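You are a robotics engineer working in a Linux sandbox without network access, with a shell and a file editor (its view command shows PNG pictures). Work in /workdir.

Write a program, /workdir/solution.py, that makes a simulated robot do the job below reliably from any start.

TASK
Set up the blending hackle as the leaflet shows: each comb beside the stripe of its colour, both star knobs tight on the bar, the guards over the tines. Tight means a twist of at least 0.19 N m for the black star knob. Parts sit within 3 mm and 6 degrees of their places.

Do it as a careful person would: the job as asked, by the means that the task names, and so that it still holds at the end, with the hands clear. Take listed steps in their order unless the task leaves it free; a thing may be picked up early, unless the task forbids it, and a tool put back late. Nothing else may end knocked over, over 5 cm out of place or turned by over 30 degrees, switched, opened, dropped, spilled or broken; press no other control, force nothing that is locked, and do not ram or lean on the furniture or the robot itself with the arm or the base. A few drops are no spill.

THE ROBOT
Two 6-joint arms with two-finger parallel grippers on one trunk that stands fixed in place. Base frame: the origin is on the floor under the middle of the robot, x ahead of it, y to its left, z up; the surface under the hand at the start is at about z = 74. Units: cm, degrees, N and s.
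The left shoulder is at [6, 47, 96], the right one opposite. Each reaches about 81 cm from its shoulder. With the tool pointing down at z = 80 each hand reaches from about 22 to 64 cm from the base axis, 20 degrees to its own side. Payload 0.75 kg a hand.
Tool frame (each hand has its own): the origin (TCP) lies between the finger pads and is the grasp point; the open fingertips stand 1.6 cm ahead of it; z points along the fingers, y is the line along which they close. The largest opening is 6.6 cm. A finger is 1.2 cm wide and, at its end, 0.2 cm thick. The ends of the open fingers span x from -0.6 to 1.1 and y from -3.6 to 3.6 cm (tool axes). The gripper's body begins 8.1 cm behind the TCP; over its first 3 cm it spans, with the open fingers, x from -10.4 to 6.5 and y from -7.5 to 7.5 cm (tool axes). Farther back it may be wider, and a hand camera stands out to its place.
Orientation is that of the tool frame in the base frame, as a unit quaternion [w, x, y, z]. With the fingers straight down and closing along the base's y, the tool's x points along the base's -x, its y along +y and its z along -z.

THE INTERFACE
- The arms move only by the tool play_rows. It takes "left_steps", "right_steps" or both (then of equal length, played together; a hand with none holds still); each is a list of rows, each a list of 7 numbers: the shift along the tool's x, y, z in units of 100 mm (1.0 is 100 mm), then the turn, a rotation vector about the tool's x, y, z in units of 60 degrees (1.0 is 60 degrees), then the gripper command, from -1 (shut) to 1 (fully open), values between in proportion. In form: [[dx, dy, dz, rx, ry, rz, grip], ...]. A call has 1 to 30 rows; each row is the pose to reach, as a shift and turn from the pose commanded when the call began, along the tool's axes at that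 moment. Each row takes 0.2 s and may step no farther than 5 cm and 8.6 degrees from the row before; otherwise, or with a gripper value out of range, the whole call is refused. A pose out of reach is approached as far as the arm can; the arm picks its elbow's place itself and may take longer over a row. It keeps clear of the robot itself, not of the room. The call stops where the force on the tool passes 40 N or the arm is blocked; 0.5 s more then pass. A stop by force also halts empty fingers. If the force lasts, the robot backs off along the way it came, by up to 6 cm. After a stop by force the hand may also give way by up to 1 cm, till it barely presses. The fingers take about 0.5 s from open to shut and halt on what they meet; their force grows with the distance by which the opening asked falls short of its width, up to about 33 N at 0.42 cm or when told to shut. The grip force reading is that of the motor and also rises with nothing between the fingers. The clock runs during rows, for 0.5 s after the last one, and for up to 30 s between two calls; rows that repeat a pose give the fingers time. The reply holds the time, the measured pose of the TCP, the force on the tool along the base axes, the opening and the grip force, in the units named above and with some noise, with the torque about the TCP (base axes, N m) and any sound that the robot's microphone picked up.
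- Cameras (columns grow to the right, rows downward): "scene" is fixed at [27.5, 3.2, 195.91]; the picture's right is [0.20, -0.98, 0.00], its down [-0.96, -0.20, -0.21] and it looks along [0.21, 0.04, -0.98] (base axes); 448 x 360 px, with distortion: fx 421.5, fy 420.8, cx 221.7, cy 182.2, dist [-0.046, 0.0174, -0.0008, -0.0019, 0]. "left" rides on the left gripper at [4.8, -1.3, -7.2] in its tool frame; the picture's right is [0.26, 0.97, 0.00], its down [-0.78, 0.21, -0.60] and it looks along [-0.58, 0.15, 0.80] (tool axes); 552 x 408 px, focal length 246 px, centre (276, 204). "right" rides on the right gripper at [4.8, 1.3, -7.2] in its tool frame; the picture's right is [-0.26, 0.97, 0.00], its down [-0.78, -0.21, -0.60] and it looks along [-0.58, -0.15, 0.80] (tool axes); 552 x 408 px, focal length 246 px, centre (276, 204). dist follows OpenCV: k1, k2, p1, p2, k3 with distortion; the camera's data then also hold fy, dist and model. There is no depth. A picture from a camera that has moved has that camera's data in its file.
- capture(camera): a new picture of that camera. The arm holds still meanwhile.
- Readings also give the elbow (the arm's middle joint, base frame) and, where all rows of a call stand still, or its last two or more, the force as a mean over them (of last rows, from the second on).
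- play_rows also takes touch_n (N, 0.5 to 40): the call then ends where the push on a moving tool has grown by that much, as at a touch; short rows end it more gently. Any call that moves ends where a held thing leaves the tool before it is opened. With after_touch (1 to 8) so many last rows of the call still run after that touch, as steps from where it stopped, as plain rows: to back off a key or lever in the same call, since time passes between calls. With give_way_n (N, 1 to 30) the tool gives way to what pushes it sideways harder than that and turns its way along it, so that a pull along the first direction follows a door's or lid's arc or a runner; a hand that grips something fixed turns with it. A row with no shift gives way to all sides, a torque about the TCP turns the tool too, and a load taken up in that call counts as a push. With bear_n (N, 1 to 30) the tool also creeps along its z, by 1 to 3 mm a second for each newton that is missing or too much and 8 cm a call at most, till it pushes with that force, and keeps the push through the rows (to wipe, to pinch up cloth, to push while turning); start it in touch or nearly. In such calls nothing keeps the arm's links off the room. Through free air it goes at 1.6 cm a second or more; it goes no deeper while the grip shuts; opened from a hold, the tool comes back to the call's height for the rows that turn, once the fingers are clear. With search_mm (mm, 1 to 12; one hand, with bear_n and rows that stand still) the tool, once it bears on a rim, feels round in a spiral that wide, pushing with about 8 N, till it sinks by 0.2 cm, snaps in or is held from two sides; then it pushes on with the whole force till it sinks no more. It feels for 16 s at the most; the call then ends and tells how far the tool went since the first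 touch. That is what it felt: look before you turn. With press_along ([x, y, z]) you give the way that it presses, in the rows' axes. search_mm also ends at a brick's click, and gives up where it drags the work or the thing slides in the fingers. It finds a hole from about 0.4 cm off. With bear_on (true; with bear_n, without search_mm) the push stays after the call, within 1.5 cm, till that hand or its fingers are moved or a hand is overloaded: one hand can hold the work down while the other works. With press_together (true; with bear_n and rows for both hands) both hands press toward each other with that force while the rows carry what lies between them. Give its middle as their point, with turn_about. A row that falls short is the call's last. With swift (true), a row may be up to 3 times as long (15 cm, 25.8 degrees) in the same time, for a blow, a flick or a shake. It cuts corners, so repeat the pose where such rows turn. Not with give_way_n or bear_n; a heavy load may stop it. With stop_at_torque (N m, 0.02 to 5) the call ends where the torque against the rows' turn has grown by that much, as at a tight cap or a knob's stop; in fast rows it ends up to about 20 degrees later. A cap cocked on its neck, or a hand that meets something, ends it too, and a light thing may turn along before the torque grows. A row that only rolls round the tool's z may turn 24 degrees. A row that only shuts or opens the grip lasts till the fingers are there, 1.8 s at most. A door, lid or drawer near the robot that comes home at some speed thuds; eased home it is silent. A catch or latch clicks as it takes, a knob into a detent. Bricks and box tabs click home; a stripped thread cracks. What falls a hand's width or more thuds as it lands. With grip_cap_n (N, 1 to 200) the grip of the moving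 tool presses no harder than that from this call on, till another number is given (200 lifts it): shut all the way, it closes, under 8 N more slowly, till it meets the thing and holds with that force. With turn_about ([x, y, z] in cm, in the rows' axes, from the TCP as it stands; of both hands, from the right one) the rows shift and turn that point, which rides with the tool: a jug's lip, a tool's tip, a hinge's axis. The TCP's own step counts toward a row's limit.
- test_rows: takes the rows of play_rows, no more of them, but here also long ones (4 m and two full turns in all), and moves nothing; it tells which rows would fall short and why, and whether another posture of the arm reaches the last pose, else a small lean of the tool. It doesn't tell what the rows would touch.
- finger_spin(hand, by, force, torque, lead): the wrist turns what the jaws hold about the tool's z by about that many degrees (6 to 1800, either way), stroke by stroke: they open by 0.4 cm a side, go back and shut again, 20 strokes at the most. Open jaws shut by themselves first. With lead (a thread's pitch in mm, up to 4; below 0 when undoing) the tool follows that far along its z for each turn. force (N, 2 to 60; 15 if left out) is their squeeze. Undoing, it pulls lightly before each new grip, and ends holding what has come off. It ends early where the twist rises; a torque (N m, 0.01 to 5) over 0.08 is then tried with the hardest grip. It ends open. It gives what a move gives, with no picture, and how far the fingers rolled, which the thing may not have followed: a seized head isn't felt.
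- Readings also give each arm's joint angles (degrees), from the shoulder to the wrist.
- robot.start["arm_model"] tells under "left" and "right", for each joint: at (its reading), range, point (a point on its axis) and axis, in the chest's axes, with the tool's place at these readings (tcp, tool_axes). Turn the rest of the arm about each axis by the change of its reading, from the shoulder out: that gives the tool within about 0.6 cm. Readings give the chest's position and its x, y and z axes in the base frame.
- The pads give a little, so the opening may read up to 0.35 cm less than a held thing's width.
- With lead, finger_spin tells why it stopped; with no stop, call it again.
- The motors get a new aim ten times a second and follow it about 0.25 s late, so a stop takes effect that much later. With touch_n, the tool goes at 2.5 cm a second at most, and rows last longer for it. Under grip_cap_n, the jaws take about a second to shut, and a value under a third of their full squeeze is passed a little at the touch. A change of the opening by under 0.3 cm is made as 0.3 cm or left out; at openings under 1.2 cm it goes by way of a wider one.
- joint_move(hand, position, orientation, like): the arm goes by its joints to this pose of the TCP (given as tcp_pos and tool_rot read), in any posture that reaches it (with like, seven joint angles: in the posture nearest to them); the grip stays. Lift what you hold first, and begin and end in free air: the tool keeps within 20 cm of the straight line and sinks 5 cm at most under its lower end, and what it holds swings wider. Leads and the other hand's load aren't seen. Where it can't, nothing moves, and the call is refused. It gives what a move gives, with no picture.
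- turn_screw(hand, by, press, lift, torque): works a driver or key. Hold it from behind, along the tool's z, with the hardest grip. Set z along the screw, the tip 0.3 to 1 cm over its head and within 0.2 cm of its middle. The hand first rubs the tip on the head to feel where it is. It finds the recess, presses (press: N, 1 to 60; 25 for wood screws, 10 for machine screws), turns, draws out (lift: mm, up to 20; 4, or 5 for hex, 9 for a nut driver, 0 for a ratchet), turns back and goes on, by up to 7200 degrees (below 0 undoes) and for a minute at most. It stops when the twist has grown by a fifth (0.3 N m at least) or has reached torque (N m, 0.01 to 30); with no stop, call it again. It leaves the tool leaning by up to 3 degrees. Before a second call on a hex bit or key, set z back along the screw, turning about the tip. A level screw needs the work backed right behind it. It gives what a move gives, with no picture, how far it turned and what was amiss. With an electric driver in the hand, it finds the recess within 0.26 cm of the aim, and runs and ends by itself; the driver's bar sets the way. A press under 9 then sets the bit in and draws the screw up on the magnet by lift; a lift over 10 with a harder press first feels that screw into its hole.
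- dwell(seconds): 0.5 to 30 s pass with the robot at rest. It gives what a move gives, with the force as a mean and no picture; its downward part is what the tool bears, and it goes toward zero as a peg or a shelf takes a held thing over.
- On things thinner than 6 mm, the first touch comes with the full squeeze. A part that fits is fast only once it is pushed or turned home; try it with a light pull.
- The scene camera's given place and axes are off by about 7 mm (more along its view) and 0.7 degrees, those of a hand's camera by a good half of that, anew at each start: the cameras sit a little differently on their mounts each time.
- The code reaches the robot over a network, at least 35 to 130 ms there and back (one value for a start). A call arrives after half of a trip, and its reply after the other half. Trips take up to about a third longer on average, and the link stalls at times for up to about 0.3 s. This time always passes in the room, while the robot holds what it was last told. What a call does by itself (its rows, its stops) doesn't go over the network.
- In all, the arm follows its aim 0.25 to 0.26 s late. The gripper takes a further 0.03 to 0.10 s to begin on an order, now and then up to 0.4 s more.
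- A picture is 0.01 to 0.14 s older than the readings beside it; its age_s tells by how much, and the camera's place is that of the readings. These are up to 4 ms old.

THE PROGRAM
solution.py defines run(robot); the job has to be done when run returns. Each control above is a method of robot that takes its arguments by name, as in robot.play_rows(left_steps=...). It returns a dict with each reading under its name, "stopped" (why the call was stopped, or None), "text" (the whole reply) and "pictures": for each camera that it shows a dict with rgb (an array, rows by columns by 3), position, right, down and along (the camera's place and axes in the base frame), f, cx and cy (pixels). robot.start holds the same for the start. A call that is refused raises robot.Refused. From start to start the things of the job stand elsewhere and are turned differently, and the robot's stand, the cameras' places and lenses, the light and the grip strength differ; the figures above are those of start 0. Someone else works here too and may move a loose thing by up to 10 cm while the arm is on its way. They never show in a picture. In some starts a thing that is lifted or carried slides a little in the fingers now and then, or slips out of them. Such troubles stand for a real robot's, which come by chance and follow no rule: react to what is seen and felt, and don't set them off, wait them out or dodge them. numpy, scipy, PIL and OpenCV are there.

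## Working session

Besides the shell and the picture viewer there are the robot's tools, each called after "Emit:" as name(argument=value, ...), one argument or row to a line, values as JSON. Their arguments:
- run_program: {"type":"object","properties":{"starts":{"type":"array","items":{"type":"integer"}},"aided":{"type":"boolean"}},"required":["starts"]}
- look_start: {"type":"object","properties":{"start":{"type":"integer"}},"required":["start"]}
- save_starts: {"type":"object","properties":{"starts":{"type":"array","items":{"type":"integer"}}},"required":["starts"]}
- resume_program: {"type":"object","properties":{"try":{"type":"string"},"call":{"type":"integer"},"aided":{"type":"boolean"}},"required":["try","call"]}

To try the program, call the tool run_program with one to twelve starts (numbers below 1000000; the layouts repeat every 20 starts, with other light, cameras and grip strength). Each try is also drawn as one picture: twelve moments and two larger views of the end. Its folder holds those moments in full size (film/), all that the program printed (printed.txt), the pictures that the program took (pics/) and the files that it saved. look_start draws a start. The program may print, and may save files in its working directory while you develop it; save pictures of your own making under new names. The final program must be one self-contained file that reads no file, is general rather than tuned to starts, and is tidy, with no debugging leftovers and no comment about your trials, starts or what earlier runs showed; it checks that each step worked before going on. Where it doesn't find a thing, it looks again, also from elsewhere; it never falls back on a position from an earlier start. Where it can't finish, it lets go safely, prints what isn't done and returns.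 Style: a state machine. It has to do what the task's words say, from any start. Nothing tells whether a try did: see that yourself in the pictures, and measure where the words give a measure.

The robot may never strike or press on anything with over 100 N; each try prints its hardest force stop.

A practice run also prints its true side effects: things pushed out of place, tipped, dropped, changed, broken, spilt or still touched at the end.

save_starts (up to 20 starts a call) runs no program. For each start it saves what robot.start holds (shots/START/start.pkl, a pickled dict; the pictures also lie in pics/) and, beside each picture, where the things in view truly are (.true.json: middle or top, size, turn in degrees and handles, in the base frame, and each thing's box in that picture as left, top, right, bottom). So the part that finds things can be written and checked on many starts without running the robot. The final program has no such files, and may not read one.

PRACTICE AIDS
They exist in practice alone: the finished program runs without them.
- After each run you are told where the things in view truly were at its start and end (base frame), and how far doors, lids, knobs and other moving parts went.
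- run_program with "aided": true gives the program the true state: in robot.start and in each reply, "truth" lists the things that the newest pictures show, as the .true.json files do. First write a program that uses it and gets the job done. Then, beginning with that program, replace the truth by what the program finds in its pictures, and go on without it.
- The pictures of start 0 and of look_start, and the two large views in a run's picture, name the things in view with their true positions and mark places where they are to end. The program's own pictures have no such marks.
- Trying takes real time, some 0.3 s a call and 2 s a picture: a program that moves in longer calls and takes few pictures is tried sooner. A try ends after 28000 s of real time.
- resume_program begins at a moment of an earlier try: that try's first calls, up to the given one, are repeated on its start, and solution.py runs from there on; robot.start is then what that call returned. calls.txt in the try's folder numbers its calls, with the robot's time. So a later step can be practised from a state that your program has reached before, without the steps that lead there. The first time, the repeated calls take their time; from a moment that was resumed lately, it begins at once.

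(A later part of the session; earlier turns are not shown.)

Emit:
run_program(
  starts=[400,405,406,407,408,409,411,412,413,416,418,419],
)

```text
start 400: the program ran to its end; ended at 2031 s after 1191 calls; force stops 0; side effects: none; picture: runs/040_start400/film.png
truly, at the start (base frame, cm): hackle block middle [55.4, -0.4, 76.8], turned -6.0 degrees; fine blue comb middle [67.7, 37.6, 79.2], turned 63.0 degrees; fine blue comb middle [56.2, 35.3, 79.2], turned 127.0 degrees; fine blue comb middle [43.9, 28.5, 79.2], turned -96.0 degrees; fine blue comb middle [65.0, 26.8, 79.2], turned -91.0 degrees; coarse red comb middle [62.3, 34.9, 79.2], turned -95.0 degrees; coarse red comb middle [49.0, 38.6, 79.2], turned -115.0 degrees; coarse red comb middle [49.7, 28.6, 79.2], turned 145.0 degrees; coarse red comb middle [40.5, 36.9, 79.2], turned 72.0 degrees; clamp bar middle [53.7, -22.5, 75.9], turned -8.0 degrees; tine guard middle [53.0, -28.5, 76.6], turned -8.0 degrees; tine guard middle [51.5, -32.9, 76.6], turned -8.0 degrees; black star knob middle [37.7, -40.6, 75.5], turned 33.0 degrees; black star knob middle [43.0, -37.0, 75.5], turned -31.0 degrees; hackle bar tray middle [52.6, -31.0, 74.6], turned -98.0 degrees; hackle comb tray middle [53.3, 35.5, 74.6], turned -93.0 degrees
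truly, at the end (base frame, cm): hackle block middle [39.1, 2.0, 76.8], turned -88.0 degrees; fine blue comb middle [40.7, 4.3, 81.0], turned -88.0 degrees; fine blue comb middle [40.9, -0.2, 81.0], turned 92.0 degrees; fine blue comb middle [41.1, -4.7, 81.0], turned -88.0 degrees; fine blue comb middle [40.5, 8.9, 81.0], turned -88.0 degrees; coarse red comb middle [37.1, 8.7, 81.0], turned -88.0 degrees; coarse red comb middle [37.5, -0.3, 81.0], turned 92.0 degrees; coarse red comb middle [37.3, 4.2, 81.0], turned 92.0 degrees; coarse red comb middle [37.6, -4.7, 81.0], turned 92.0 degrees; clamp bar middle [39.2, 2.1, 78.2], turned 92.0 degrees; tine guard middle [37.4, 2.0, 85.0], turned 92.0 degrees; tine guard middle [40.8, 2.0, 85.0], turned 92.0 degrees; black star knob middle [39.6, -10.2, 79.7], turned 113.0 degrees; black star knob middle [38.6, 14.2, 79.7], turned -88.0 degrees; hackle bar tray middle [53.0, -31.5, 74.6], turned -98.0 degrees; hackle comb tray middle [53.4, 35.4, 74.6], turned -93.0 degrees
comb: the blue comb does not go into its place
guard: the guard lies otherwise than it seemed
guard: the guard lies otherwise than it seemed
guard: the guard on its side is not where it was
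Not done: a guard hangs askew

start 405: the program ran to its end; ended at 1673 s after 917 calls; force stops 2, the hardest at 45 N; side effects: none; picture: runs/040_start405/film.png
truly, at the start (base frame, cm): hackle block middle [53.7, -2.6, 76.8], turned -175.0 degrees; fine blue comb middle [58.6, 42.0, 79.2], turned -163.0 degrees; fine blue comb middle [52.6, 32.1, 79.2], turned 109.0 degrees; fine blue comb middle [36.8, 24.7, 79.2], turned 14.0 degrees; fine blue comb middle [60.8, 23.5, 79.2], turned -12.0 degrees; coarse red comb middle [62.0, 33.9, 79.2], turned -103.0 degrees; coarse red comb middle [49.7, 40.6, 79.2], turned -96.0 degrees; coarse red comb middle [47.3, 25.8, 79.2], turned -100.0 degrees; coarse red comb middle [43.7, 30.0, 79.2], turned -63.0 degrees; clamp bar middle [48.3, -27.7, 75.9], turned -1.0 degrees; tine guard middle [48.2, -33.7, 76.6], turned -1.0 degrees; tine guard middle [48.1, -39.2, 76.6], turned -1.0 degrees; black star knob middle [35.0, -40.8, 75.5], turned 125.0 degrees; black star knob middle [43.9, -43.1, 75.5], turned 34.0 degrees; hackle bar tray middle [48.2, -36.2, 74.6], turned -91.0 degrees
truly, at the end (base frame, cm): hackle block middle [39.4, 3.0, 76.8], turned -101.0 degrees; fine blue comb middle [41.5, 4.8, 81.0], turned 79.0 degrees; fine blue comb middle [40.7, 0.4, 81.0], turned 79.0 degrees; fine blue comb middle [39.8, -3.9, 81.0], turned -101.0 degrees; fine blue comb middle [42.4, 9.2, 81.0], turned -101.0 degrees; coarse red comb middle [39.0, 10.0, 81.0], turned -101.0 degrees; coarse red comb middle [37.3, 1.1, 81.0], turned -101.0 degrees; coarse red comb middle [38.2, 5.5, 81.0], turned -101.0 degrees; coarse red comb middle [36.4, -3.3, 81.0], turned -101.0 degrees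; clamp bar middle [39.5, 3.0, 78.2], turned 79.0 degrees; tine guard middle [37.7, 3.2, 85.0], turned 79.0 degrees; tine guard middle [41.1, 2.6, 85.0], turned 79.0 degrees; black star knob middle [41.8, 15.0, 79.7], turned -39.0 degrees; black star knob middle [37.1, -9.0, 79.7], turned 29.0 degrees; hackle bar tray middle [48.2, -36.2, 74.6], turned -91.0 degrees; hackle comb tray middle [48.5, 33.2, 74.6], turned -99.0 degrees
bar: the left arm was stopped: stopped in row 1 (left hand): the force on the tool passed its limit at 40 N (the readings are from after the stop); the commanded pose is now the measured one
bar: the left arm was stopped: stopped in row 1 (left hand): the force on the tool passed its limit at 45 N (the readings are from after the stop); the commanded pose is now the measured one
The hackle is set up.

start 406: the program ran to its end; ended at 1438 s after 821 calls; force stops 0; side effects: none; picture: runs/040_start406/film.png
truly, at the start (base frame, cm): hackle block middle [46.6, -3.1, 76.8], turned -148.0 degrees; fine blue comb middle [53.3, 36.3, 79.2], turned 31.0 degrees; fine blue comb middle [43.1, 33.5, 79.2], turned -99.0 degrees; fine blue comb middle [39.3, 30.8, 79.2], turned -103.0 degrees; fine blue comb middle [53.4, 25.9, 79.2], turned -121.0 degrees; coarse red comb middle [54.6, 31.1, 79.2], turned -38.0 degrees; coarse red comb middle [47.5, 43.4, 79.2], turned 27.0 degrees; coarse red comb middle [44.6, 24.4, 79.2], turned 173.0 degrees; coarse red comb middle [28.9, 35.8, 79.2], turned 114.0 degrees; clamp bar middle [51.2, -26.3, 75.9], turned -16.0 degrees; tine guard middle [45.1, -32.0, 76.6], turned -9.0 degrees; tine guard middle [44.3, -37.5, 76.6], turned -9.0 degrees; black star knob middle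 [37.5, -45.0, 75.5], turned -47.0 degrees; black star knob middle [42.4, -43.2, 75.5], turned -99.0 degrees; hackle comb tray middle [43.1, 33.5, 74.6], turned -100.0 degrees; hackle bar tray middle [44.7, -34.5, 74.6], turned -99.0 degrees
truly, at the end (base frame, cm): hackle block middle [36.2, 0.0, 76.8], turned -109.0 degrees; fine blue comb middle [38.6, 1.6, 81.0], turned -109.0 degrees; fine blue comb middle [37.1, -2.7, 81.0], turned -109.0 degrees; fine blue comb middle [35.7, -6.9, 81.0], turned 71.0 degrees; fine blue comb middle [40.0, 5.9, 81.0], turned -109.0 degrees; coarse red comb middle [36.8, 7.0, 81.0], turned -109.0 degrees; coarse red comb middle [33.8, -1.5, 81.0], turned -109.0 degrees; coarse red comb middle [35.4, 2.7, 81.0], turned 71.0 degrees; coarse red comb middle [32.5, -5.8, 81.0], turned 71.0 degrees; clamp bar middle [36.3, 0.1, 78.2], turned 71.0 degrees; tine guard middle [34.6, 0.5, 85.0], turned 71.0 degrees; tine guard middle [37.8, -0.6, 85.0], turned 71.0 degrees; black star knob middle [40.1, 11.6, 79.7], turned 130.0 degrees; black star knob middle [32.3, -11.5, 79.7], turned -54.0 degrees; hackle comb tray middle [43.1, 33.5, 74.6], turned -100.0 degrees; hackle bar tray middle [44.7, -34.5, 74.6], turned -99.0 degrees
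tighten: the knob is not tight yet
The hackle is set up.

start 407: the program ran to its end; ended at 1690 s after 970 calls; force stops 3, the hardest at 40 N; side effects: none; picture: runs/040_start407/film.png
truly, at the start (base frame, cm): hackle block middle [51.4, 6.8, 76.8], turned 168.0 degrees; fine blue comb middle [56.8, 44.2, 79.2], turned -3.0 degrees; fine blue comb middle [53.0, 32.8, 79.2], turned -138.0 degrees; fine blue comb middle [36.5, 26.0, 79.2], turned -50.0 degrees; fine blue comb middle [61.8, 27.9, 79.2], turned 60.0 degrees; coarse red comb middle [56.0, 38.0, 79.2], turned 31.0 degrees; coarse red comb middle [49.8, 41.5, 79.2], turned 12.0 degrees; coarse red comb middle [46.3, 29.1, 79.2], turned -2.0 degrees; coarse red comb middle [43.1, 38.8, 79.2], turned -1.0 degrees; clamp bar middle [49.1, -12.9, 74.6], turned 156.0 degrees; tine guard middle [47.7, -32.1, 76.6], turned -1.0 degrees; tine guard middle [47.6, -37.6, 76.6], turned -1.0 degrees; black star knob middle [34.3, -39.5, 75.5], turned 114.0 degrees; black star knob middle [41.7, -41.4, 75.5], turned 102.0 degrees; hackle bar tray middle [47.6, -34.6, 74.6], turned -91.0 degrees
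truly, at the end (base frame, cm): hackle block middle [37.3, -2.4, 76.8], turned 103.0 degrees; fine blue comb middle [35.1, -0.6, 81.0], turned -77.0 degrees; fine blue comb middle [36.1, -5.0, 81.0], turned 103.0 degrees; fine blue comb middle [37.1, -9.4, 81.0], turned -77.0 degrees; fine blue comb middle [34.1, 3.7, 81.0], turned -77.0 degrees; coarse red comb middle [37.4, 4.6, 81.0], turned -77.0 degrees; coarse red comb middle [38.5, 0.1, 81.0], turned -77.0 degrees; coarse red comb middle [39.4, -4.2, 81.0], turned -77.0 degrees; coarse red comb middle [40.4, -8.6, 81.0], turned -77.0 degrees; clamp bar middle [37.3, -2.4, 78.2], turned -77.0 degrees; tine guard middle [35.6, -2.8, 85.0], turned 102.0 degrees; tine guard middle [38.9, -1.9, 85.0], turned 103.0 degrees; black star knob middle [34.6, 9.5, 79.7], turned -50.0 degrees; black star knob middle [40.0, -14.3, 79.7], turned 110.0 degrees; hackle bar tray middle [47.6, -34.6, 74.6], turned -91.0 degrees; hackle comb tray middle [47.7, 35.1, 74.6], turned -95.0 degrees
comb: the blue comb does not go into its place
The hackle is set up.

start 408: the program ran to its end; ended at 1624 s after 934 calls; force stops 0; side effects: none; picture: runs/040_start408/film.png
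truly, at the start (base frame, cm): hackle block middle [53.6, -5.8, 76.8], turned 3.0 degrees; fine blue comb middle [67.7, 33.2, 79.2], turned -132.0 degrees; fine blue comb middle [49.4, 28.3, 79.2], turned -177.0 degrees; fine blue comb middle [39.5, 19.0, 79.2], turned -71.0 degrees; fine blue comb middle [60.4, 20.8, 79.2], turned -140.0 degrees; coarse red comb middle [65.8, 28.8, 79.2], turned -173.0 degrees; coarse red comb middle [57.6, 32.4, 79.2], turned -45.0 degrees; coarse red comb middle [52.6, 22.9, 79.2], turned -146.0 degrees; coarse red comb middle [37.9, 31.3, 79.2], turned 80.0 degrees; clamp bar middle [53.3, -20.8, 75.9], turned -13.0 degrees; tine guard middle [56.6, -31.0, 76.6], turned -3.0 degrees; tine guard middle [56.3, -36.5, 76.6], turned -3.0 degrees; black star knob middle [42.5, -44.0, 75.5], turned -92.0 degrees; black star knob middle [51.0, -44.5, 75.5], turned -99.0 degrees; hackle bar tray middle [56.5, -33.5, 74.6], turned -93.0 degrees
truly, at the end (base frame, cm): hackle block middle [41.6, -2.8, 76.8], turned -87.0 degrees; fine blue comb middle [42.9, 4.0, 81.0], turned 93.0 degrees; fine blue comb middle [43.7, -9.5, 81.0], turned -87.0 degrees; coarse red comb middle [39.5, 3.8, 81.0], turned 93.0 degrees; coarse red comb middle [39.8, -0.7, 81.0], turned -87.0 degrees; coarse red comb middle [40.0, -5.2, 81.0], turned 93.0 degrees; coarse red comb middle [40.3, -9.6, 81.0], turned 93.0 degrees; clamp bar middle [41.7, -2.8, 78.2], turned 93.0 degrees; tine guard middle [39.9, -2.8, 85.0], turned 93.0 degrees; tine guard middle [43.3, -2.8, 85.0], turned 93.0 degrees; black star knob middle [40.9, 9.4, 79.7], turned 115.0 degrees; black star knob middle [42.3, -15.0, 79.7], turned -9.0 degrees; hackle comb tray middle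 [52.8, 27.8, 74.6], turned -96.0 degrees; hackle bar tray middle [56.5, -33.5, 74.6], turned -93.0 degrees
The hackle is set up.

start 409: the program ran to its end; ended at 1522 s after 849 calls; force stops 0; side effects: none; picture: runs/040_start409/film.png
truly, at the start (base frame, cm): hackle block middle [42.4, 4.4, 76.8], turned -8.0 degrees; fine blue comb middle [57.4, 44.5, 79.2], turned 150.0 degrees; fine blue comb middle [47.4, 32.8, 79.2], turned -142.0 degrees; fine blue comb middle [29.3, 29.2, 79.2], turned 79.0 degrees; fine blue comb middle [50.3, 25.8, 79.2], turned -39.0 degrees; coarse red comb middle [53.2, 34.0, 79.2], turned 57.0 degrees; coarse red comb middle [46.4, 45.1, 79.2], turned 14.0 degrees; coarse red comb middle [35.2, 25.4, 79.2], turned -9.0 degrees; coarse red comb middle [32.4, 41.4, 79.2], turned -87.0 degrees; clamp bar middle [40.0, -25.2, 75.9], turned 0.0 degrees; tine guard middle [46.5, -32.8, 76.6], turned -2.0 degrees; tine guard middle [46.3, -38.3, 76.6], turned -2.0 degrees; black star knob middle [33.4, -44.2, 75.5], turned -69.0 degrees; black star knob middle [41.6, -42.9, 75.5], turned -32.0 degrees; hackle bar tray middle [46.5, -35.3, 74.6], turned -92.0 degrees; hackle comb tray middle [43.9, 34.8, 74.6], turned -87.0 degrees
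truly, at the end (base frame, cm): hackle block middle [36.4, 4.0, 76.8], turned 70.0 degrees; fine blue comb middle [37.1, 10.9, 81.0], turned 70.0 degrees; fine blue comb middle [34.0, 2.5, 81.0], turned 70.0 degrees; fine blue comb middle [32.5, -1.8, 81.0], turned 69.0 degrees; fine blue comb middle [35.5, 6.7, 81.0], turned -110.0 degrees; coarse red comb middle [40.3, 9.7, 81.0], turned -110.0 degrees; coarse red comb middle [35.6, -2.9, 81.0], turned -109.0 degrees; clamp bar middle [36.4, 4.1, 78.2], turned 70.0 degrees; tine guard middle [34.8, 4.6, 85.0], turned 70.0 degrees; tine guard middle [37.9, 3.4, 85.0], turned 70.0 degrees; black star knob middle [40.5, 15.5, 79.7], turned 123.0 degrees; black star knob middle [32.2, -7.4, 79.7], turned -51.0 degrees; hackle comb tray middle [43.9, 34.8, 74.6], turned -87.0 degrees; hackle bar tray middle [46.5, -35.3, 74.6], turned -92.0 degrees
tighten: the left arm was stopped: stopped in row 4 (left hand): the held thing left the tool; the commanded pose is now the measured one
The hackle is set up.

start 411: the program ran to its end; ended at 1421 s after 750 calls; force stops 0; side effects: none; picture: runs/040_start411/film.png
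truly, at the start (base frame, cm): hackle block middle [41.7, -5.2, 76.8], turned -29.0 degrees; fine blue comb middle [51.2, 41.3, 79.2], turned 152.0 degrees; fine blue comb middle [41.4, 37.5, 79.2], turned 66.0 degrees; fine blue comb middle [36.9, 26.3, 79.2], turned 64.0 degrees; fine blue comb middle [51.3, 27.2, 79.2], turned 167.0 degrees; coarse red comb middle [48.5, 33.0, 79.2], turned 8.0 degrees; coarse red comb middle [38.1, 44.7, 79.2], turned 18.0 degrees; coarse red comb middle [45.5, 26.7, 79.2], turned 106.0 degrees; coarse red comb middle [31.6, 30.0, 79.2], turned -93.0 degrees; clamp bar middle [42.3, -26.5, 75.9], turned -5.0 degrees; tine guard middle [39.1, -32.5, 76.6], turned 1.0 degrees; tine guard middle [39.2, -38.0, 76.6], turned 1.0 degrees; black star knob middle [33.9, -46.0, 75.5], turned 120.0 degrees; black star knob middle [47.0, -42.4, 75.5], turned -111.0 degrees; hackle bar tray middle [39.2, -35.0, 74.6], turned -89.0 degrees; hackle comb tray middle [38.9, 35.0, 74.6], turned -83.0 degrees
truly, at the end (base frame, cm): hackle block middle [34.4, -2.5, 76.8], turned -70.0 degrees; fine blue comb middle [38.3, -8.3, 81.0], turned -70.0 degrees; fine blue comb middle [33.7, 4.4, 81.0], turned 110.0 degrees; coarse red comb middle [30.5, 3.3, 81.0], turned -70.0 degrees; coarse red comb middle [33.6, -5.2, 81.0], turned -70.0 degrees; coarse red comb middle [32.0, -0.9, 81.0], turned 110.0 degrees; coarse red comb middle [35.0, -9.4, 81.0], turned -70.0 degrees; clamp bar middle [34.3, -2.4, 78.2], turned 110.0 degrees; tine guard middle [32.8, -3.1, 85.0], turned 110.0 degrees; tine guard middle [36.0, -1.8, 85.0], turned 110.0 degrees; black star knob middle [30.2, 9.0, 79.7], turned -23.0 degrees; black star knob middle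 [38.5, -13.9, 79.7], turned -79.0 degrees; hackle comb tray middle [38.9, 35.0, 74.6], turned -83.0 degrees; hackle bar tray middle [39.2, -35.0, 74.6], turned -89.0 degrees
The hackle is set up.

start 412: the program ran to its end; ended at 1459 s after 788 calls; force stops 0; side effects: none; picture: runs/040_start412/film.png
truly, at the start (base frame, cm): hackle block middle [47.9, -4.6, 76.8], turned -148.0 degrees; fine blue comb middle [54.9, 39.2, 79.2], turned 40.0 degrees; fine blue comb middle [41.1, 27.9, 79.2], turned 21.0 degrees; fine blue comb middle [31.8, 23.3, 79.2], turned 48.0 degrees; fine blue comb middle [57.0, 25.8, 79.2], turned 136.0 degrees; coarse red comb middle [53.1, 31.3, 79.2], turned 130.0 degrees; coarse red comb middle [41.7, 36.1, 79.2], turned -118.0 degrees; coarse red comb middle [47.0, 25.2, 79.2], turned 82.0 degrees; coarse red comb middle [37.4, 34.1, 79.2], turned -94.0 degrees; clamp bar middle [41.4, -19.4, 74.6], turned -169.0 degrees; tine guard middle [47.5, -31.2, 76.6], turned -2.0 degrees; tine guard middle [44.5, -41.7, 76.6], turned -5.0 degrees; black star knob middle [29.5, -42.8, 75.5], turned 72.0 degrees; black star knob middle [35.3, -45.2, 75.5], turned -169.0 degrees; hackle comb tray middle [44.3, 29.3, 74.6], turned -90.0 degrees; hackle bar tray middle [44.7, -38.7, 74.6], turned -95.0 degrees
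truly, at the end (base frame, cm): hackle block middle [36.2, -0.7, 76.8], turned -104.0 degrees; fine blue comb middle [38.5, 1.1, 81.0], turned -104.0 degrees; fine blue comb middle [37.3, -3.3, 81.0], turned -104.0 degrees; fine blue comb middle [36.2, -7.7, 81.0], turned 75.0 degrees; fine blue comb middle [39.6, 5.4, 81.0], turned 76.0 degrees; coarse red comb middle [36.3, 6.2, 81.0], turned 76.0 degrees; coarse red comb middle [34.0, -2.4, 81.0], turned 75.0 degrees; coarse red comb middle [35.2, 1.9, 81.0], turned 75.0 degrees; coarse red comb middle [32.9, -6.8, 81.0], turned -104.0 degrees; clamp bar middle [36.3, -0.7, 78.2], turned -104.0 degrees; tine guard middle [34.6, -0.3, 85.0], turned 75.0 degrees; tine guard middle [37.9, -1.2, 85.0], turned 75.0 degrees; black star knob middle [39.3, 11.1, 79.7], turned -156.0 degrees; black star knob middle [33.2, -12.5, 79.7], turned -14.0 degrees; hackle comb tray middle [44.3, 29.3, 74.6], turned -90.0 degrees; hackle bar tray middle [44.7, -38.7, 74.6], turned -95.0 degrees
The hackle is set up.

start 413: the program ran to its end; ended at 1611 s after 863 calls; force stops 0; side effects: none; picture: runs/040_start413/film.png
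truly, at the start (base frame, cm): hackle block middle [48.4, -13.9, 76.8], turned -178.0 degrees; fine blue comb middle [63.2, 37.5, 79.2], turned -172.0 degrees; fine blue comb middle [47.4, 31.1, 79.2], turned 32.0 degrees; fine blue comb middle [44.1, 21.2, 79.2], turned -19.0 degrees; fine blue comb middle [64.4, 24.2, 79.2], turned 74.0 degrees; coarse red comb middle [56.4, 25.6, 79.2], turned 159.0 degrees; coarse red comb middle [51.5, 36.8, 79.2], turned 100.0 degrees; coarse red comb middle [54.7, 18.9, 79.2], turned 67.0 degrees; coarse red comb middle [40.5, 29.7, 79.2], turned 16.0 degrees; clamp bar middle [45.2, -24.1, 75.9], turned -178.0 degrees; tine guard middle [48.2, -33.0, 76.6], turned 5.0 degrees; tine guard middle [48.6, -38.5, 76.6], turned 5.0 degrees; black star knob middle [43.4, -50.5, 75.1], turned -56.0 degrees; black star knob middle [57.5, -41.8, 75.5], turned 143.0 degrees; hackle bar tray middle [48.4, -35.5, 74.6], turned -85.0 degrees; hackle comb tray middle [49.4, 26.4, 74.6], turned -87.0 degrees
truly, at the end (base frame, cm): hackle block middle [37.4, -4.8, 76.8], turned 104.0 degrees; fine blue comb middle [35.3, -3.1, 81.0], turned 105.0 degrees; fine blue comb middle [37.5, -11.8, 81.0], turned -76.0 degrees; fine blue comb middle [36.4, -7.5, 81.0], turned -75.0 degrees; fine blue comb middle [34.1, 1.2, 81.0], turned 105.0 degrees; coarse red comb middle [38.5, -2.3, 81.0], turned 104.0 degrees; coarse red comb middle [39.6, -6.6, 81.0], turned 104.0 degrees; coarse red comb middle [37.4, 2.1, 81.0], turned 104.0 degrees; coarse red comb middle [40.8, -11.0, 81.0], turned -76.0 degrees; clamp bar middle [37.4, -4.8, 78.2], turned -76.0 degrees; tine guard middle [35.8, -5.3, 85.0], turned 104.0 degrees; tine guard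 middle [39.0, -4.4, 85.0], turned 104.0 degrees; black star knob middle [40.5, -16.7, 79.7], turned 107.0 degrees; black star knob middle [34.4, 7.0, 79.7], turned -41.0 degrees; hackle bar tray middle [48.4, -35.9, 74.6], turned -85.0 degrees; hackle comb tray middle [49.6, 26.4, 74.6], turned -87.0 degrees
stage: the knob is not where it was
knob: the knob lies otherwise than it seemed
The hackle is set up.

start 416: the program ran to its end; ended at 1551 s after 828 calls; force stops 0; side effects: none; picture: runs/040_start416/film.png
truly, at the start (base frame, cm): hackle block middle [47.6, 3.4, 76.8], turned 15.0 degrees; fine blue comb middle [60.6, 39.8, 79.2], turned 145.0 degrees; fine blue comb middle [45.3, 35.5, 79.2], turned 175.0 degrees; fine blue comb middle [42.0, 26.2, 79.2], turned 111.0 degrees; fine blue comb middle [57.9, 27.1, 79.2], turned 159.0 degrees; coarse red comb middle [56.6, 33.3, 79.2], turned -99.0 degrees; coarse red comb middle [54.1, 38.5, 79.2], turned -1.0 degrees; coarse red comb middle [49.9, 24.5, 79.2], turned 166.0 degrees; coarse red comb middle [33.9, 34.9, 79.2], turned 129.0 degrees; clamp bar middle [46.4, -21.6, 75.9], turned 7.0 degrees; tine guard middle [48.8, -27.6, 76.6], turned 5.0 degrees; tine guard middle [47.7, -33.0, 76.6], turned 7.0 degrees; black star knob middle [33.1, -43.0, 75.5], turned -5.0 degrees; black star knob middle [50.2, -40.4, 75.5], turned 45.0 degrees; hackle bar tray middle [47.4, -30.0, 74.6], turned -83.0 degrees
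truly, at the end (base frame, cm): hackle block middle [39.8, 3.0, 76.8], turned 75.0 degrees; fine blue comb middle [38.7, 5.5, 81.0], turned 75.0 degrees; fine blue comb middle [36.4, -3.1, 81.0], turned 75.0 degrees; fine blue comb middle [37.6, 1.2, 81.0], turned 75.0 degrees; fine blue comb middle [39.9, 9.9, 81.0], turned 75.0 degrees; coarse red comb middle [43.2, 9.0, 81.0], turned -105.0 degrees; coarse red comb middle [40.8, 0.3, 81.0], turned 75.0 degrees; coarse red comb middle [39.7, -4.0, 81.0], turned 75.0 degrees; clamp bar middle [39.8, 3.1, 78.2], turned 75.0 degrees; tine guard middle [41.4, 2.5, 85.0], turned 75.0 degrees; tine guard middle [38.2, 3.5, 85.0], turned 75.0 degrees; black star knob middle [42.9, 14.8, 79.7], turned -159.0 degrees; black star knob middle [36.6, -8.8, 79.7], turned 32.0 degrees; hackle bar tray middle [47.2, -31.3, 74.6], turned -82.0 degrees; hackle comb tray middle [47.7, 34.4, 74.6], turned -97.0 degrees
knob: the knob lies otherwise than it seemed
guard: the guard lies otherwise than it seemed
The hackle is set up.

start 418: the program ran to its end; ended at 1022 s after 584 calls; force stops 0; side effects: none; picture: runs/040_start418/film.png
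truly, at the start (base frame, cm): hackle block middle [51.3, 4.1, 76.8], turned -21.0 degrees; fine blue comb middle [66.6, 39.7, 79.2], turned 105.0 degrees; fine blue comb middle [53.3, 31.9, 79.2], turned -90.0 degrees; fine blue comb middle [41.9, 21.4, 79.2], turned 149.0 degrees; fine blue comb middle [58.5, 23.5, 79.2], turned 96.0 degrees; coarse red comb middle [59.9, 28.9, 79.2], turned 2.0 degrees; coarse red comb middle [56.4, 37.3, 79.2], turned 69.0 degrees; coarse red comb middle [53.2, 24.4, 79.2], turned -92.0 degrees; coarse red comb middle [42.1, 32.7, 79.2], turned 111.0 degrees; clamp bar middle [53.2, -24.0, 75.9], turned 0.0 degrees; tine guard middle [53.2, -30.0, 76.6], turned 0.0 degrees; tine guard middle [57.3, -35.8, 76.4], turned 163.0 degrees; black star knob middle [39.1, -37.4, 75.5], turned 66.0 degrees; black star knob middle [57.7, -43.7, 75.5], turned -43.0 degrees; hackle bar tray middle [53.2, -32.5, 74.6], turned -90.0 degrees
truly, at the end (base frame, cm): hackle block middle [39.1, -1.9, 76.8], turned -86.0 degrees; fine blue comb middle [40.3, 5.0, 81.0], turned 94.0 degrees; fine blue comb middle [42.9, -51.8, 78.6], turned 96.0 degrees; fine blue comb middle [39.1, -57.9, 78.6], turned -143.0 degrees; fine blue comb middle [40.8, -1.9, 79.7], turned 104.0 degrees; coarse red comb middle [59.9, 28.9, 79.2], turned 2.0 degrees; coarse red comb middle [37.6, -4.3, 81.0], turned -86.0 degrees; coarse red comb middle [53.3, 24.0, 79.2], turned -92.0 degrees; coarse red comb middle [37.9, -8.8, 81.0], turned 94.0 degrees; clamp bar middle [53.2, -24.0, 75.9], turned 0.0 degrees; tine guard middle [53.2, -30.0, 76.6], turned 0.0 degrees; tine guard middle [57.3, -35.8, 76.4], turned 163.0 degrees; black star knob middle [40.4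, 51.9, 74.9], turned 163.0 degrees; black star knob middle [57.7, -43.7, 75.5], turned -43.0 degrees; hackle bar tray middle [53.2, -32.5, 74.6], turned -90.0 degrees; hackle comb tray middle [53.3, 31.9, 74.6], turned -91.0 degrees
comb: the fingers can't get at the blue comb
comb: the red comb does not go into its place
comb: something is in the right hand's way
recover: something is in the right hand's way
comb: something is in the right hand's way
comb: the blue comb is not where it was
comb: the blue comb is not where it was
comb: something is in the right hand's way
comb: something is in the right hand's way
recover: something is in the right hand's way

start 419: the program ran to its end; ended at 1454 s after 805 calls; force stops 0; side effects: none; picture: runs/040_start419/film.png
truly, at the start (base frame, cm): hackle block middle [47.0, -6.4, 76.8], turned -155.0 degrees; fine blue comb middle [62.7, 39.8, 79.2], turned -36.0 degrees; fine blue comb middle [52.4, 33.4, 79.2], turned 171.0 degrees; fine blue comb middle [34.4, 23.4, 79.2], turned 153.0 degrees; fine blue comb middle [61.9, 22.0, 79.2], turned 59.0 degrees; coarse red comb middle [61.5, 32.9, 79.2], turned 173.0 degrees; coarse red comb middle [53.0, 38.1, 79.2], turned -121.0 degrees; coarse red comb middle [50.6, 27.3, 79.2], turned 14.0 degrees; coarse red comb middle [33.8, 30.0, 79.2], turned -42.0 degrees; clamp bar middle [57.3, -26.4, 75.9], turned -175.0 degrees; tine guard middle [51.0, -31.5, 76.6], turned 4.0 degrees; tine guard middle [51.4, -37.0, 76.6], turned 4.0 degrees; black star knob middle [47.2, -44.8, 75.5], turned -19.0 degrees; black star knob middle [58.7, -44.4, 75.5], turned 112.0 degrees; hackle comb tray middle [48.1, 32.6, 74.6], turned -93.0 degrees
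truly, at the end (base frame, cm): hackle block middle [37.3, 0.1, 76.8], turned -105.0 degrees; fine blue comb middle [39.6, 1.8, 81.0], turned -105.0 degrees; fine blue comb middle [38.4, -2.5, 81.0], turned 75.0 degrees; fine blue comb middle [37.2, -6.9, 81.0], turned 74.0 degrees; fine blue comb middle [40.8, 6.1, 81.0], turned -105.0 degrees; coarse red comb middle [37.5, 7.1, 81.0], turned 74.0 degrees; coarse red comb middle [35.1, -1.6, 81.0], turned 75.0 degrees; coarse red comb middle [36.3, 2.7, 81.0], turned -105.0 degrees; coarse red comb middle [33.9, -6.0, 81.0], turned -106.0 degrees; clamp bar middle [37.3, 0.0, 78.2], turned -105.0 degrees; tine guard middle [35.7, 0.5, 85.0], turned 74.0 degrees; tine guard middle [39.0, -0.2, 85.0], turned 75.0 degrees; black star knob middle [40.6, 11.9, 79.7], turned -120.0 degrees; black star knob middle [34.1, -11.6, 79.7], turned -125.0 degrees; hackle comb tray middle [48.1, 32.6, 74.6], turned -93.0 degrees; hackle bar tray middle [51.3, -33.8, 74.6], turned -86.0 degrees
Not done: 1 x blue comb not fitted
```

```bash
cd /workdir
grep -E "^(===|!!!)|STOP|CONFIRM|LOWER|sight|PULL" runs/040_start418/log.txt | grep -v CHOOSE | cut -c1-175 | sed -n '1,200p' | awk '/=== COMB/{f=1} f' | head -90
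```

```text
=== COMB #125 t234 real 299
  sight #128l share 0.94 n 64 blue comb [41.39 21.41 81.04] yaw 149 tilt 1 off [ 0.12 -0.3  -0.09 -0.18  1.34  0.17]
!!! comb: the fingers can't get at the blue comb
=== COMB #128 t242 real 306
  sight #130l share 0.90 n 62 blue comb [52.83 31.65 81.01] yaw 91 tilt 1 off [-0.14 -0.06 -0.24  0.61  0.44  0.81]
  lower   LOWER blue comb attempt 1 [ 0.08 -0.1   0.07]
  seated #155l share 0.95 n 61 CONFIRM blue comb True shares [0.95] views 1 [ 0.   -0.02  0.   -0.07 -0.01 -0.02]
=== COMB #155 t279 real 353
  sight #157l share 0.98 n 61 blue comb [41.46 21.53 81.07] yaw 149 tilt 2 off [ 0.   -0.14  0.03  1.31  0.01  0.02]
  lower   LOWER blue comb attempt 2 [ 0.11 -0.07 -0.12]
  seated #187l share 0.94 n 62 CONFIRM blue comb True shares [0.94] views 1 [ 0.   -0.03 -0.   -0.08  0.02  0.18]
=== COMB #187 t319 real 403
  sight #189l share 0.95 n 36 blue comb [57.74 24.49 80.92] yaw 95 tilt 11 off [ 2.36 -0.07 -0.62 -0.88 10.83 -4.71]
  sight #191l share 0.96 n 52 blue comb [58.02 24.24 80.53] yaw 95 tilt 11 off [-0.2  -0.24 -0.43  1.85 -0.25 -0.02]
  lower   LOWER blue comb attempt 0 [ 0.05  0.03 -0.13]
  seated #207l share 0.84 n 56 CONFIRM blue comb True shares [0.84] views 1 [ 0.13 -0.04 -0.04 -0.12 -0.4   0.27]
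=== COMB #207 t351 real 439
  sight #209l share 0.88 n 50 blue comb [66.25 39.5  80.76] yaw 105 tilt 1 off [-0.21  0.22 -0.59  0.73  0.06  1.61]
  lower   LOWER blue comb attempt 0 [-0.01 -0.09 -0.11]
  seated #225l share 0.96 n 65 CONFIRM blue comb True shares [0.96] views 1 [-0.01  0.02  0.    0.08  0.03  0.15]
=== COMB #225 t380 real 465
  sight #227l share 0.99 n 67 red comb [41.77 32.51 80.9 ] yaw 111 tilt 1 off [-0.21 -0.08 -0.32  0.69  0.11  0.79]
  lower   LOWER red comb attempt 0 [ 0.11 -0.16  0.17]
  seated #249l share 0.76 n 51 CONFIRM red comb True shares [0.76] views 1 [-0.03 -0.05  0.01 -0.15  0.1   0.14]
=== COMB #249 t413 real 498
  sight #251l share 0.95 n 55 red comb [55.73 37.27 81.29] yaw 69 tilt 1 off [ 0.02  0.12  0.1  -0.93 -0.01  1.32]
  lower   LOWER red comb attempt 0 [ 0.05 -0.06  0.04]
  seated #268l share 0.87 n 59 CONFIRM red comb True shares [0.87] views 1 [ 0.05  0.01  0.01  0.03 -0.14  0.13]
=== COMB #268 t446 real 528
  sight #270l share 0.94 n 44 red comb [52.74 25.64 81.21] yaw 88 tilt 12 off [ 1.42 -0.13 -0.1  -0.01 11.88 -2.9 ]
  sight #272l share 0.95 n 55 red comb [52.77 25.43 81.12] yaw 88 tilt 12 off [-0.18 -0.05 -0.13  0.56 -0.25  0.36]
  lower   LOWER red comb attempt 10 [-0.14  0.28  1.76]
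!!! comb: the red comb does not go into its place
=== RECOVER #355 t534 real 656
=== SURVEY #360 t544 real 665
  seated #381l share 0.00 n 1 CONFIRM red comb False shares [0. 0.] views 2 [ 0. -0. -0. -0. -0.  0.]
  seated #381l share 0.00 n 0 CONFIRM red comb False shares [0. 0.] views 2 [ 0.  0. -0.  0.  0.  0.]
  seated #384r share 0.96 n 53 CONFIRM red comb True shares [0.74 0.67 0.96] views 3 [ 0.04  0.02  0.01  0.08 -0.09 -0.02]
  seated #379l share 0.86 n 30 CONFIRM red comb True shares [0.86] views 3 [-0.    0.03 -0.    0.1   0.01  0.1 ]
  seated #387l share 0.88 n 45 CONFIRM blue comb True shares [0.88] views 1 [ 0.02  0.   -0.01  0.   -0.05  0.04]
  seated #389l share 0.57 n 26 CONFIRM blue comb False shares [0.55 0.57] views 2 [-0.01  0.05  0.04  0.16  0.04  0.01]
  seated #392r share 0.44 n 28 CONFIRM blue comb False shares [0.62 0.44] views 3 [ 0.   -0.    0.   -0.02 -0.01  0.1 ]
  seated #396r share 0.81 n 58 CONFIRM blue comb True shares [0.6  0.73 0.81] views 5 [ 0.    0.02 -0.    0.04 -0.01  0.15]
=== COMB #396 t609 real 717
  sight #398r share 0.69 n 22 blue comb [41.22 -5.13 83.41] yaw 89 tilt 14 off [  0.32  -0.1    0.07  -1.6  -13.96  -6.45]
!!! comb: something is in the right hand's way
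=== RECOVER #407 t639 real 744
!!! recover: something is in the right hand's way
=== RECOVER #411 t650 real 755
=== SURVEY #411 t650 real 755
  seated #430l share 0.96 n 69 CONFIRM blue comb True shares [0.96] views 1 [ 0.   -0.02  0.   -0.02 -0.01 -0.05]
  seated #432l share 0.23 n 10 CONFIRM blue comb False shares [0.38 0.23] views 2 [-0.01  0.01 -0.01  0.04  0.02 -0.01]
  seated #432l share 0.00 n 0 CONFIRM blue comb False shares [0.17 0.  ] views 2 [0. 0. 0. 0. 0. 0.]
  seated #435r share 0.68 n 45 CONFIRM blue comb False shares [0.   0.68] views 3 [ 0.02  0.02  0.01  0.06 -0.06  0.06]
=== COMB #435 t691 real 790
  sight #437r share 0.93 n 28 blue comb [40.98 -8.22 83.69] yaw 94 tilt 1 off [-0.95 -0.27  0.26  1.26  0.4   5.04]
!!! comb: something is in the right hand's way
=== RECOVER #446 t721 real 816
=== SURVEY #452 t736 real 834
  seated #471l share 1.00 n 68 CONFIRM blue comb True shares [1.] views 1 [-0.   -0.02 -0.   -0.06  0.02 -0.05]
  seated #473l share 0.25 n 11 CONFIRM blue comb False shares [0.57 0.25] views 2 [-0.01 -0.01 -0.   -0.03  0.02 -0.05]
  seated #476r share 0.00 n 0 CONFIRM blue comb False shares [0. 0.] views 3 [0. 0. 0. 0. 0. 0.]
  seated #476r share 0.00 n 11 CONFIRM blue comb False shares [0. 0.] views 3 [ 0.01  0.01  0.01  0.04 -0.03  0.04]
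=== COMB #476 t778 real 870
  sight #478r share 0.00 n 1 blue comb [ 39.12 -52.22  83.03] yaw -132 tilt 13 off [ -1.56  -0.71   0.27  -0.71 -12.97   4.04]
!!! comb: the blue comb is not where it was
=== RECOVER #478 t791 real 878
=== SURVEY #478 t791 real 878
  seated #497l share 0.97 n 68 CONFIRM blue comb True shares [0.97] views 1 [ 0.01 -0.02  0.   -0.06 -0.02  0.  ]
  seated #499l share 0.31 n 14 CONFIRM blue comb False shares [0.47 0.31] views 2 [-0.01 -0.01 -0.   -0.04  0.04 -0.07]
  seated #499l share 0.00 n 0 CONFIRM blue comb False shares [0. 0.] views 2 [0. 0. 0. 0. 0. 0.]
  seated #502r share 0.00 n 21 CONFIRM blue comb False shares [0. 0.] views 3 [ 0.03  0.02  0.01  0.06 -0.08 -0.02]
=== COMB #502 t832 real 912
  sight #504r share 0.00 n 1 blue comb [ 38.21 -54.9   82.62] yaw -158 tilt 0 off [  0.33   0.76  -0.     0.24  -0.05 -29.82]
!!! comb: the blue comb is not where it was
=== RECOVER #504 t845 real 919
=== SURVEY #504 t845 real 919
  seated #523l share 1.00 n 68 CONFIRM blue comb True shares [1.] views 1 [-0.   -0.02  0.   -0.07  0.01  0.17]
  seated #525l share 0.25 n 11 CONFIRM blue comb False shares [0.67 0.25] views 2 [ 0.    0.02 -0.    0.06 -0.02 -0.05]
  seated #525l share 0.00 n 0 CONFIRM blue comb False shares [0. 0.] views 2 [-0.  0. -0.  0. -0. -0.]
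  seated #528r share 0.00 n 19 CONFIRM blue comb False shares [0. 0.] views 3 [-0.01  0.01 -0.    0.02  0.02 -0.02]
=== COMB #528 t886 real 955
  sight #530r share 0.97 n 59 blue comb [ 43.85 -50.43  80.61] yaw 93 tilt 1 off [ 0.11 -0.02 -0.34  0.69 -0.12 -0.01]
!!! comb: something is in the right hand's way
=== RECOVER #539 t918 real 980
=== SURVEY #545 t936 real 996
  seated #564l share 1.00 n 68 CONFIRM blue comb True shares [1.] views 1 [-0.   -0.02  0.   -0.08  0.02  0.04]
  seated #566l share 0.36 n 16 CONFIRM blue comb False shares [0.1  0.36] views 2 [ 0.01  0.01  0.    0.02 -0.04 -0.07]
  seated #566l share 0.00 n 0 CONFIRM blue comb False shares [0. 0.] views 2 [0. 0. 0. 0. 0. 0.]
  seated #569r share 0.00 n 23 CONFIRM blue comb False shares [0. 0.] views 3 [ 0.    0.01  0.    0.05 -0.   -0.04]
```

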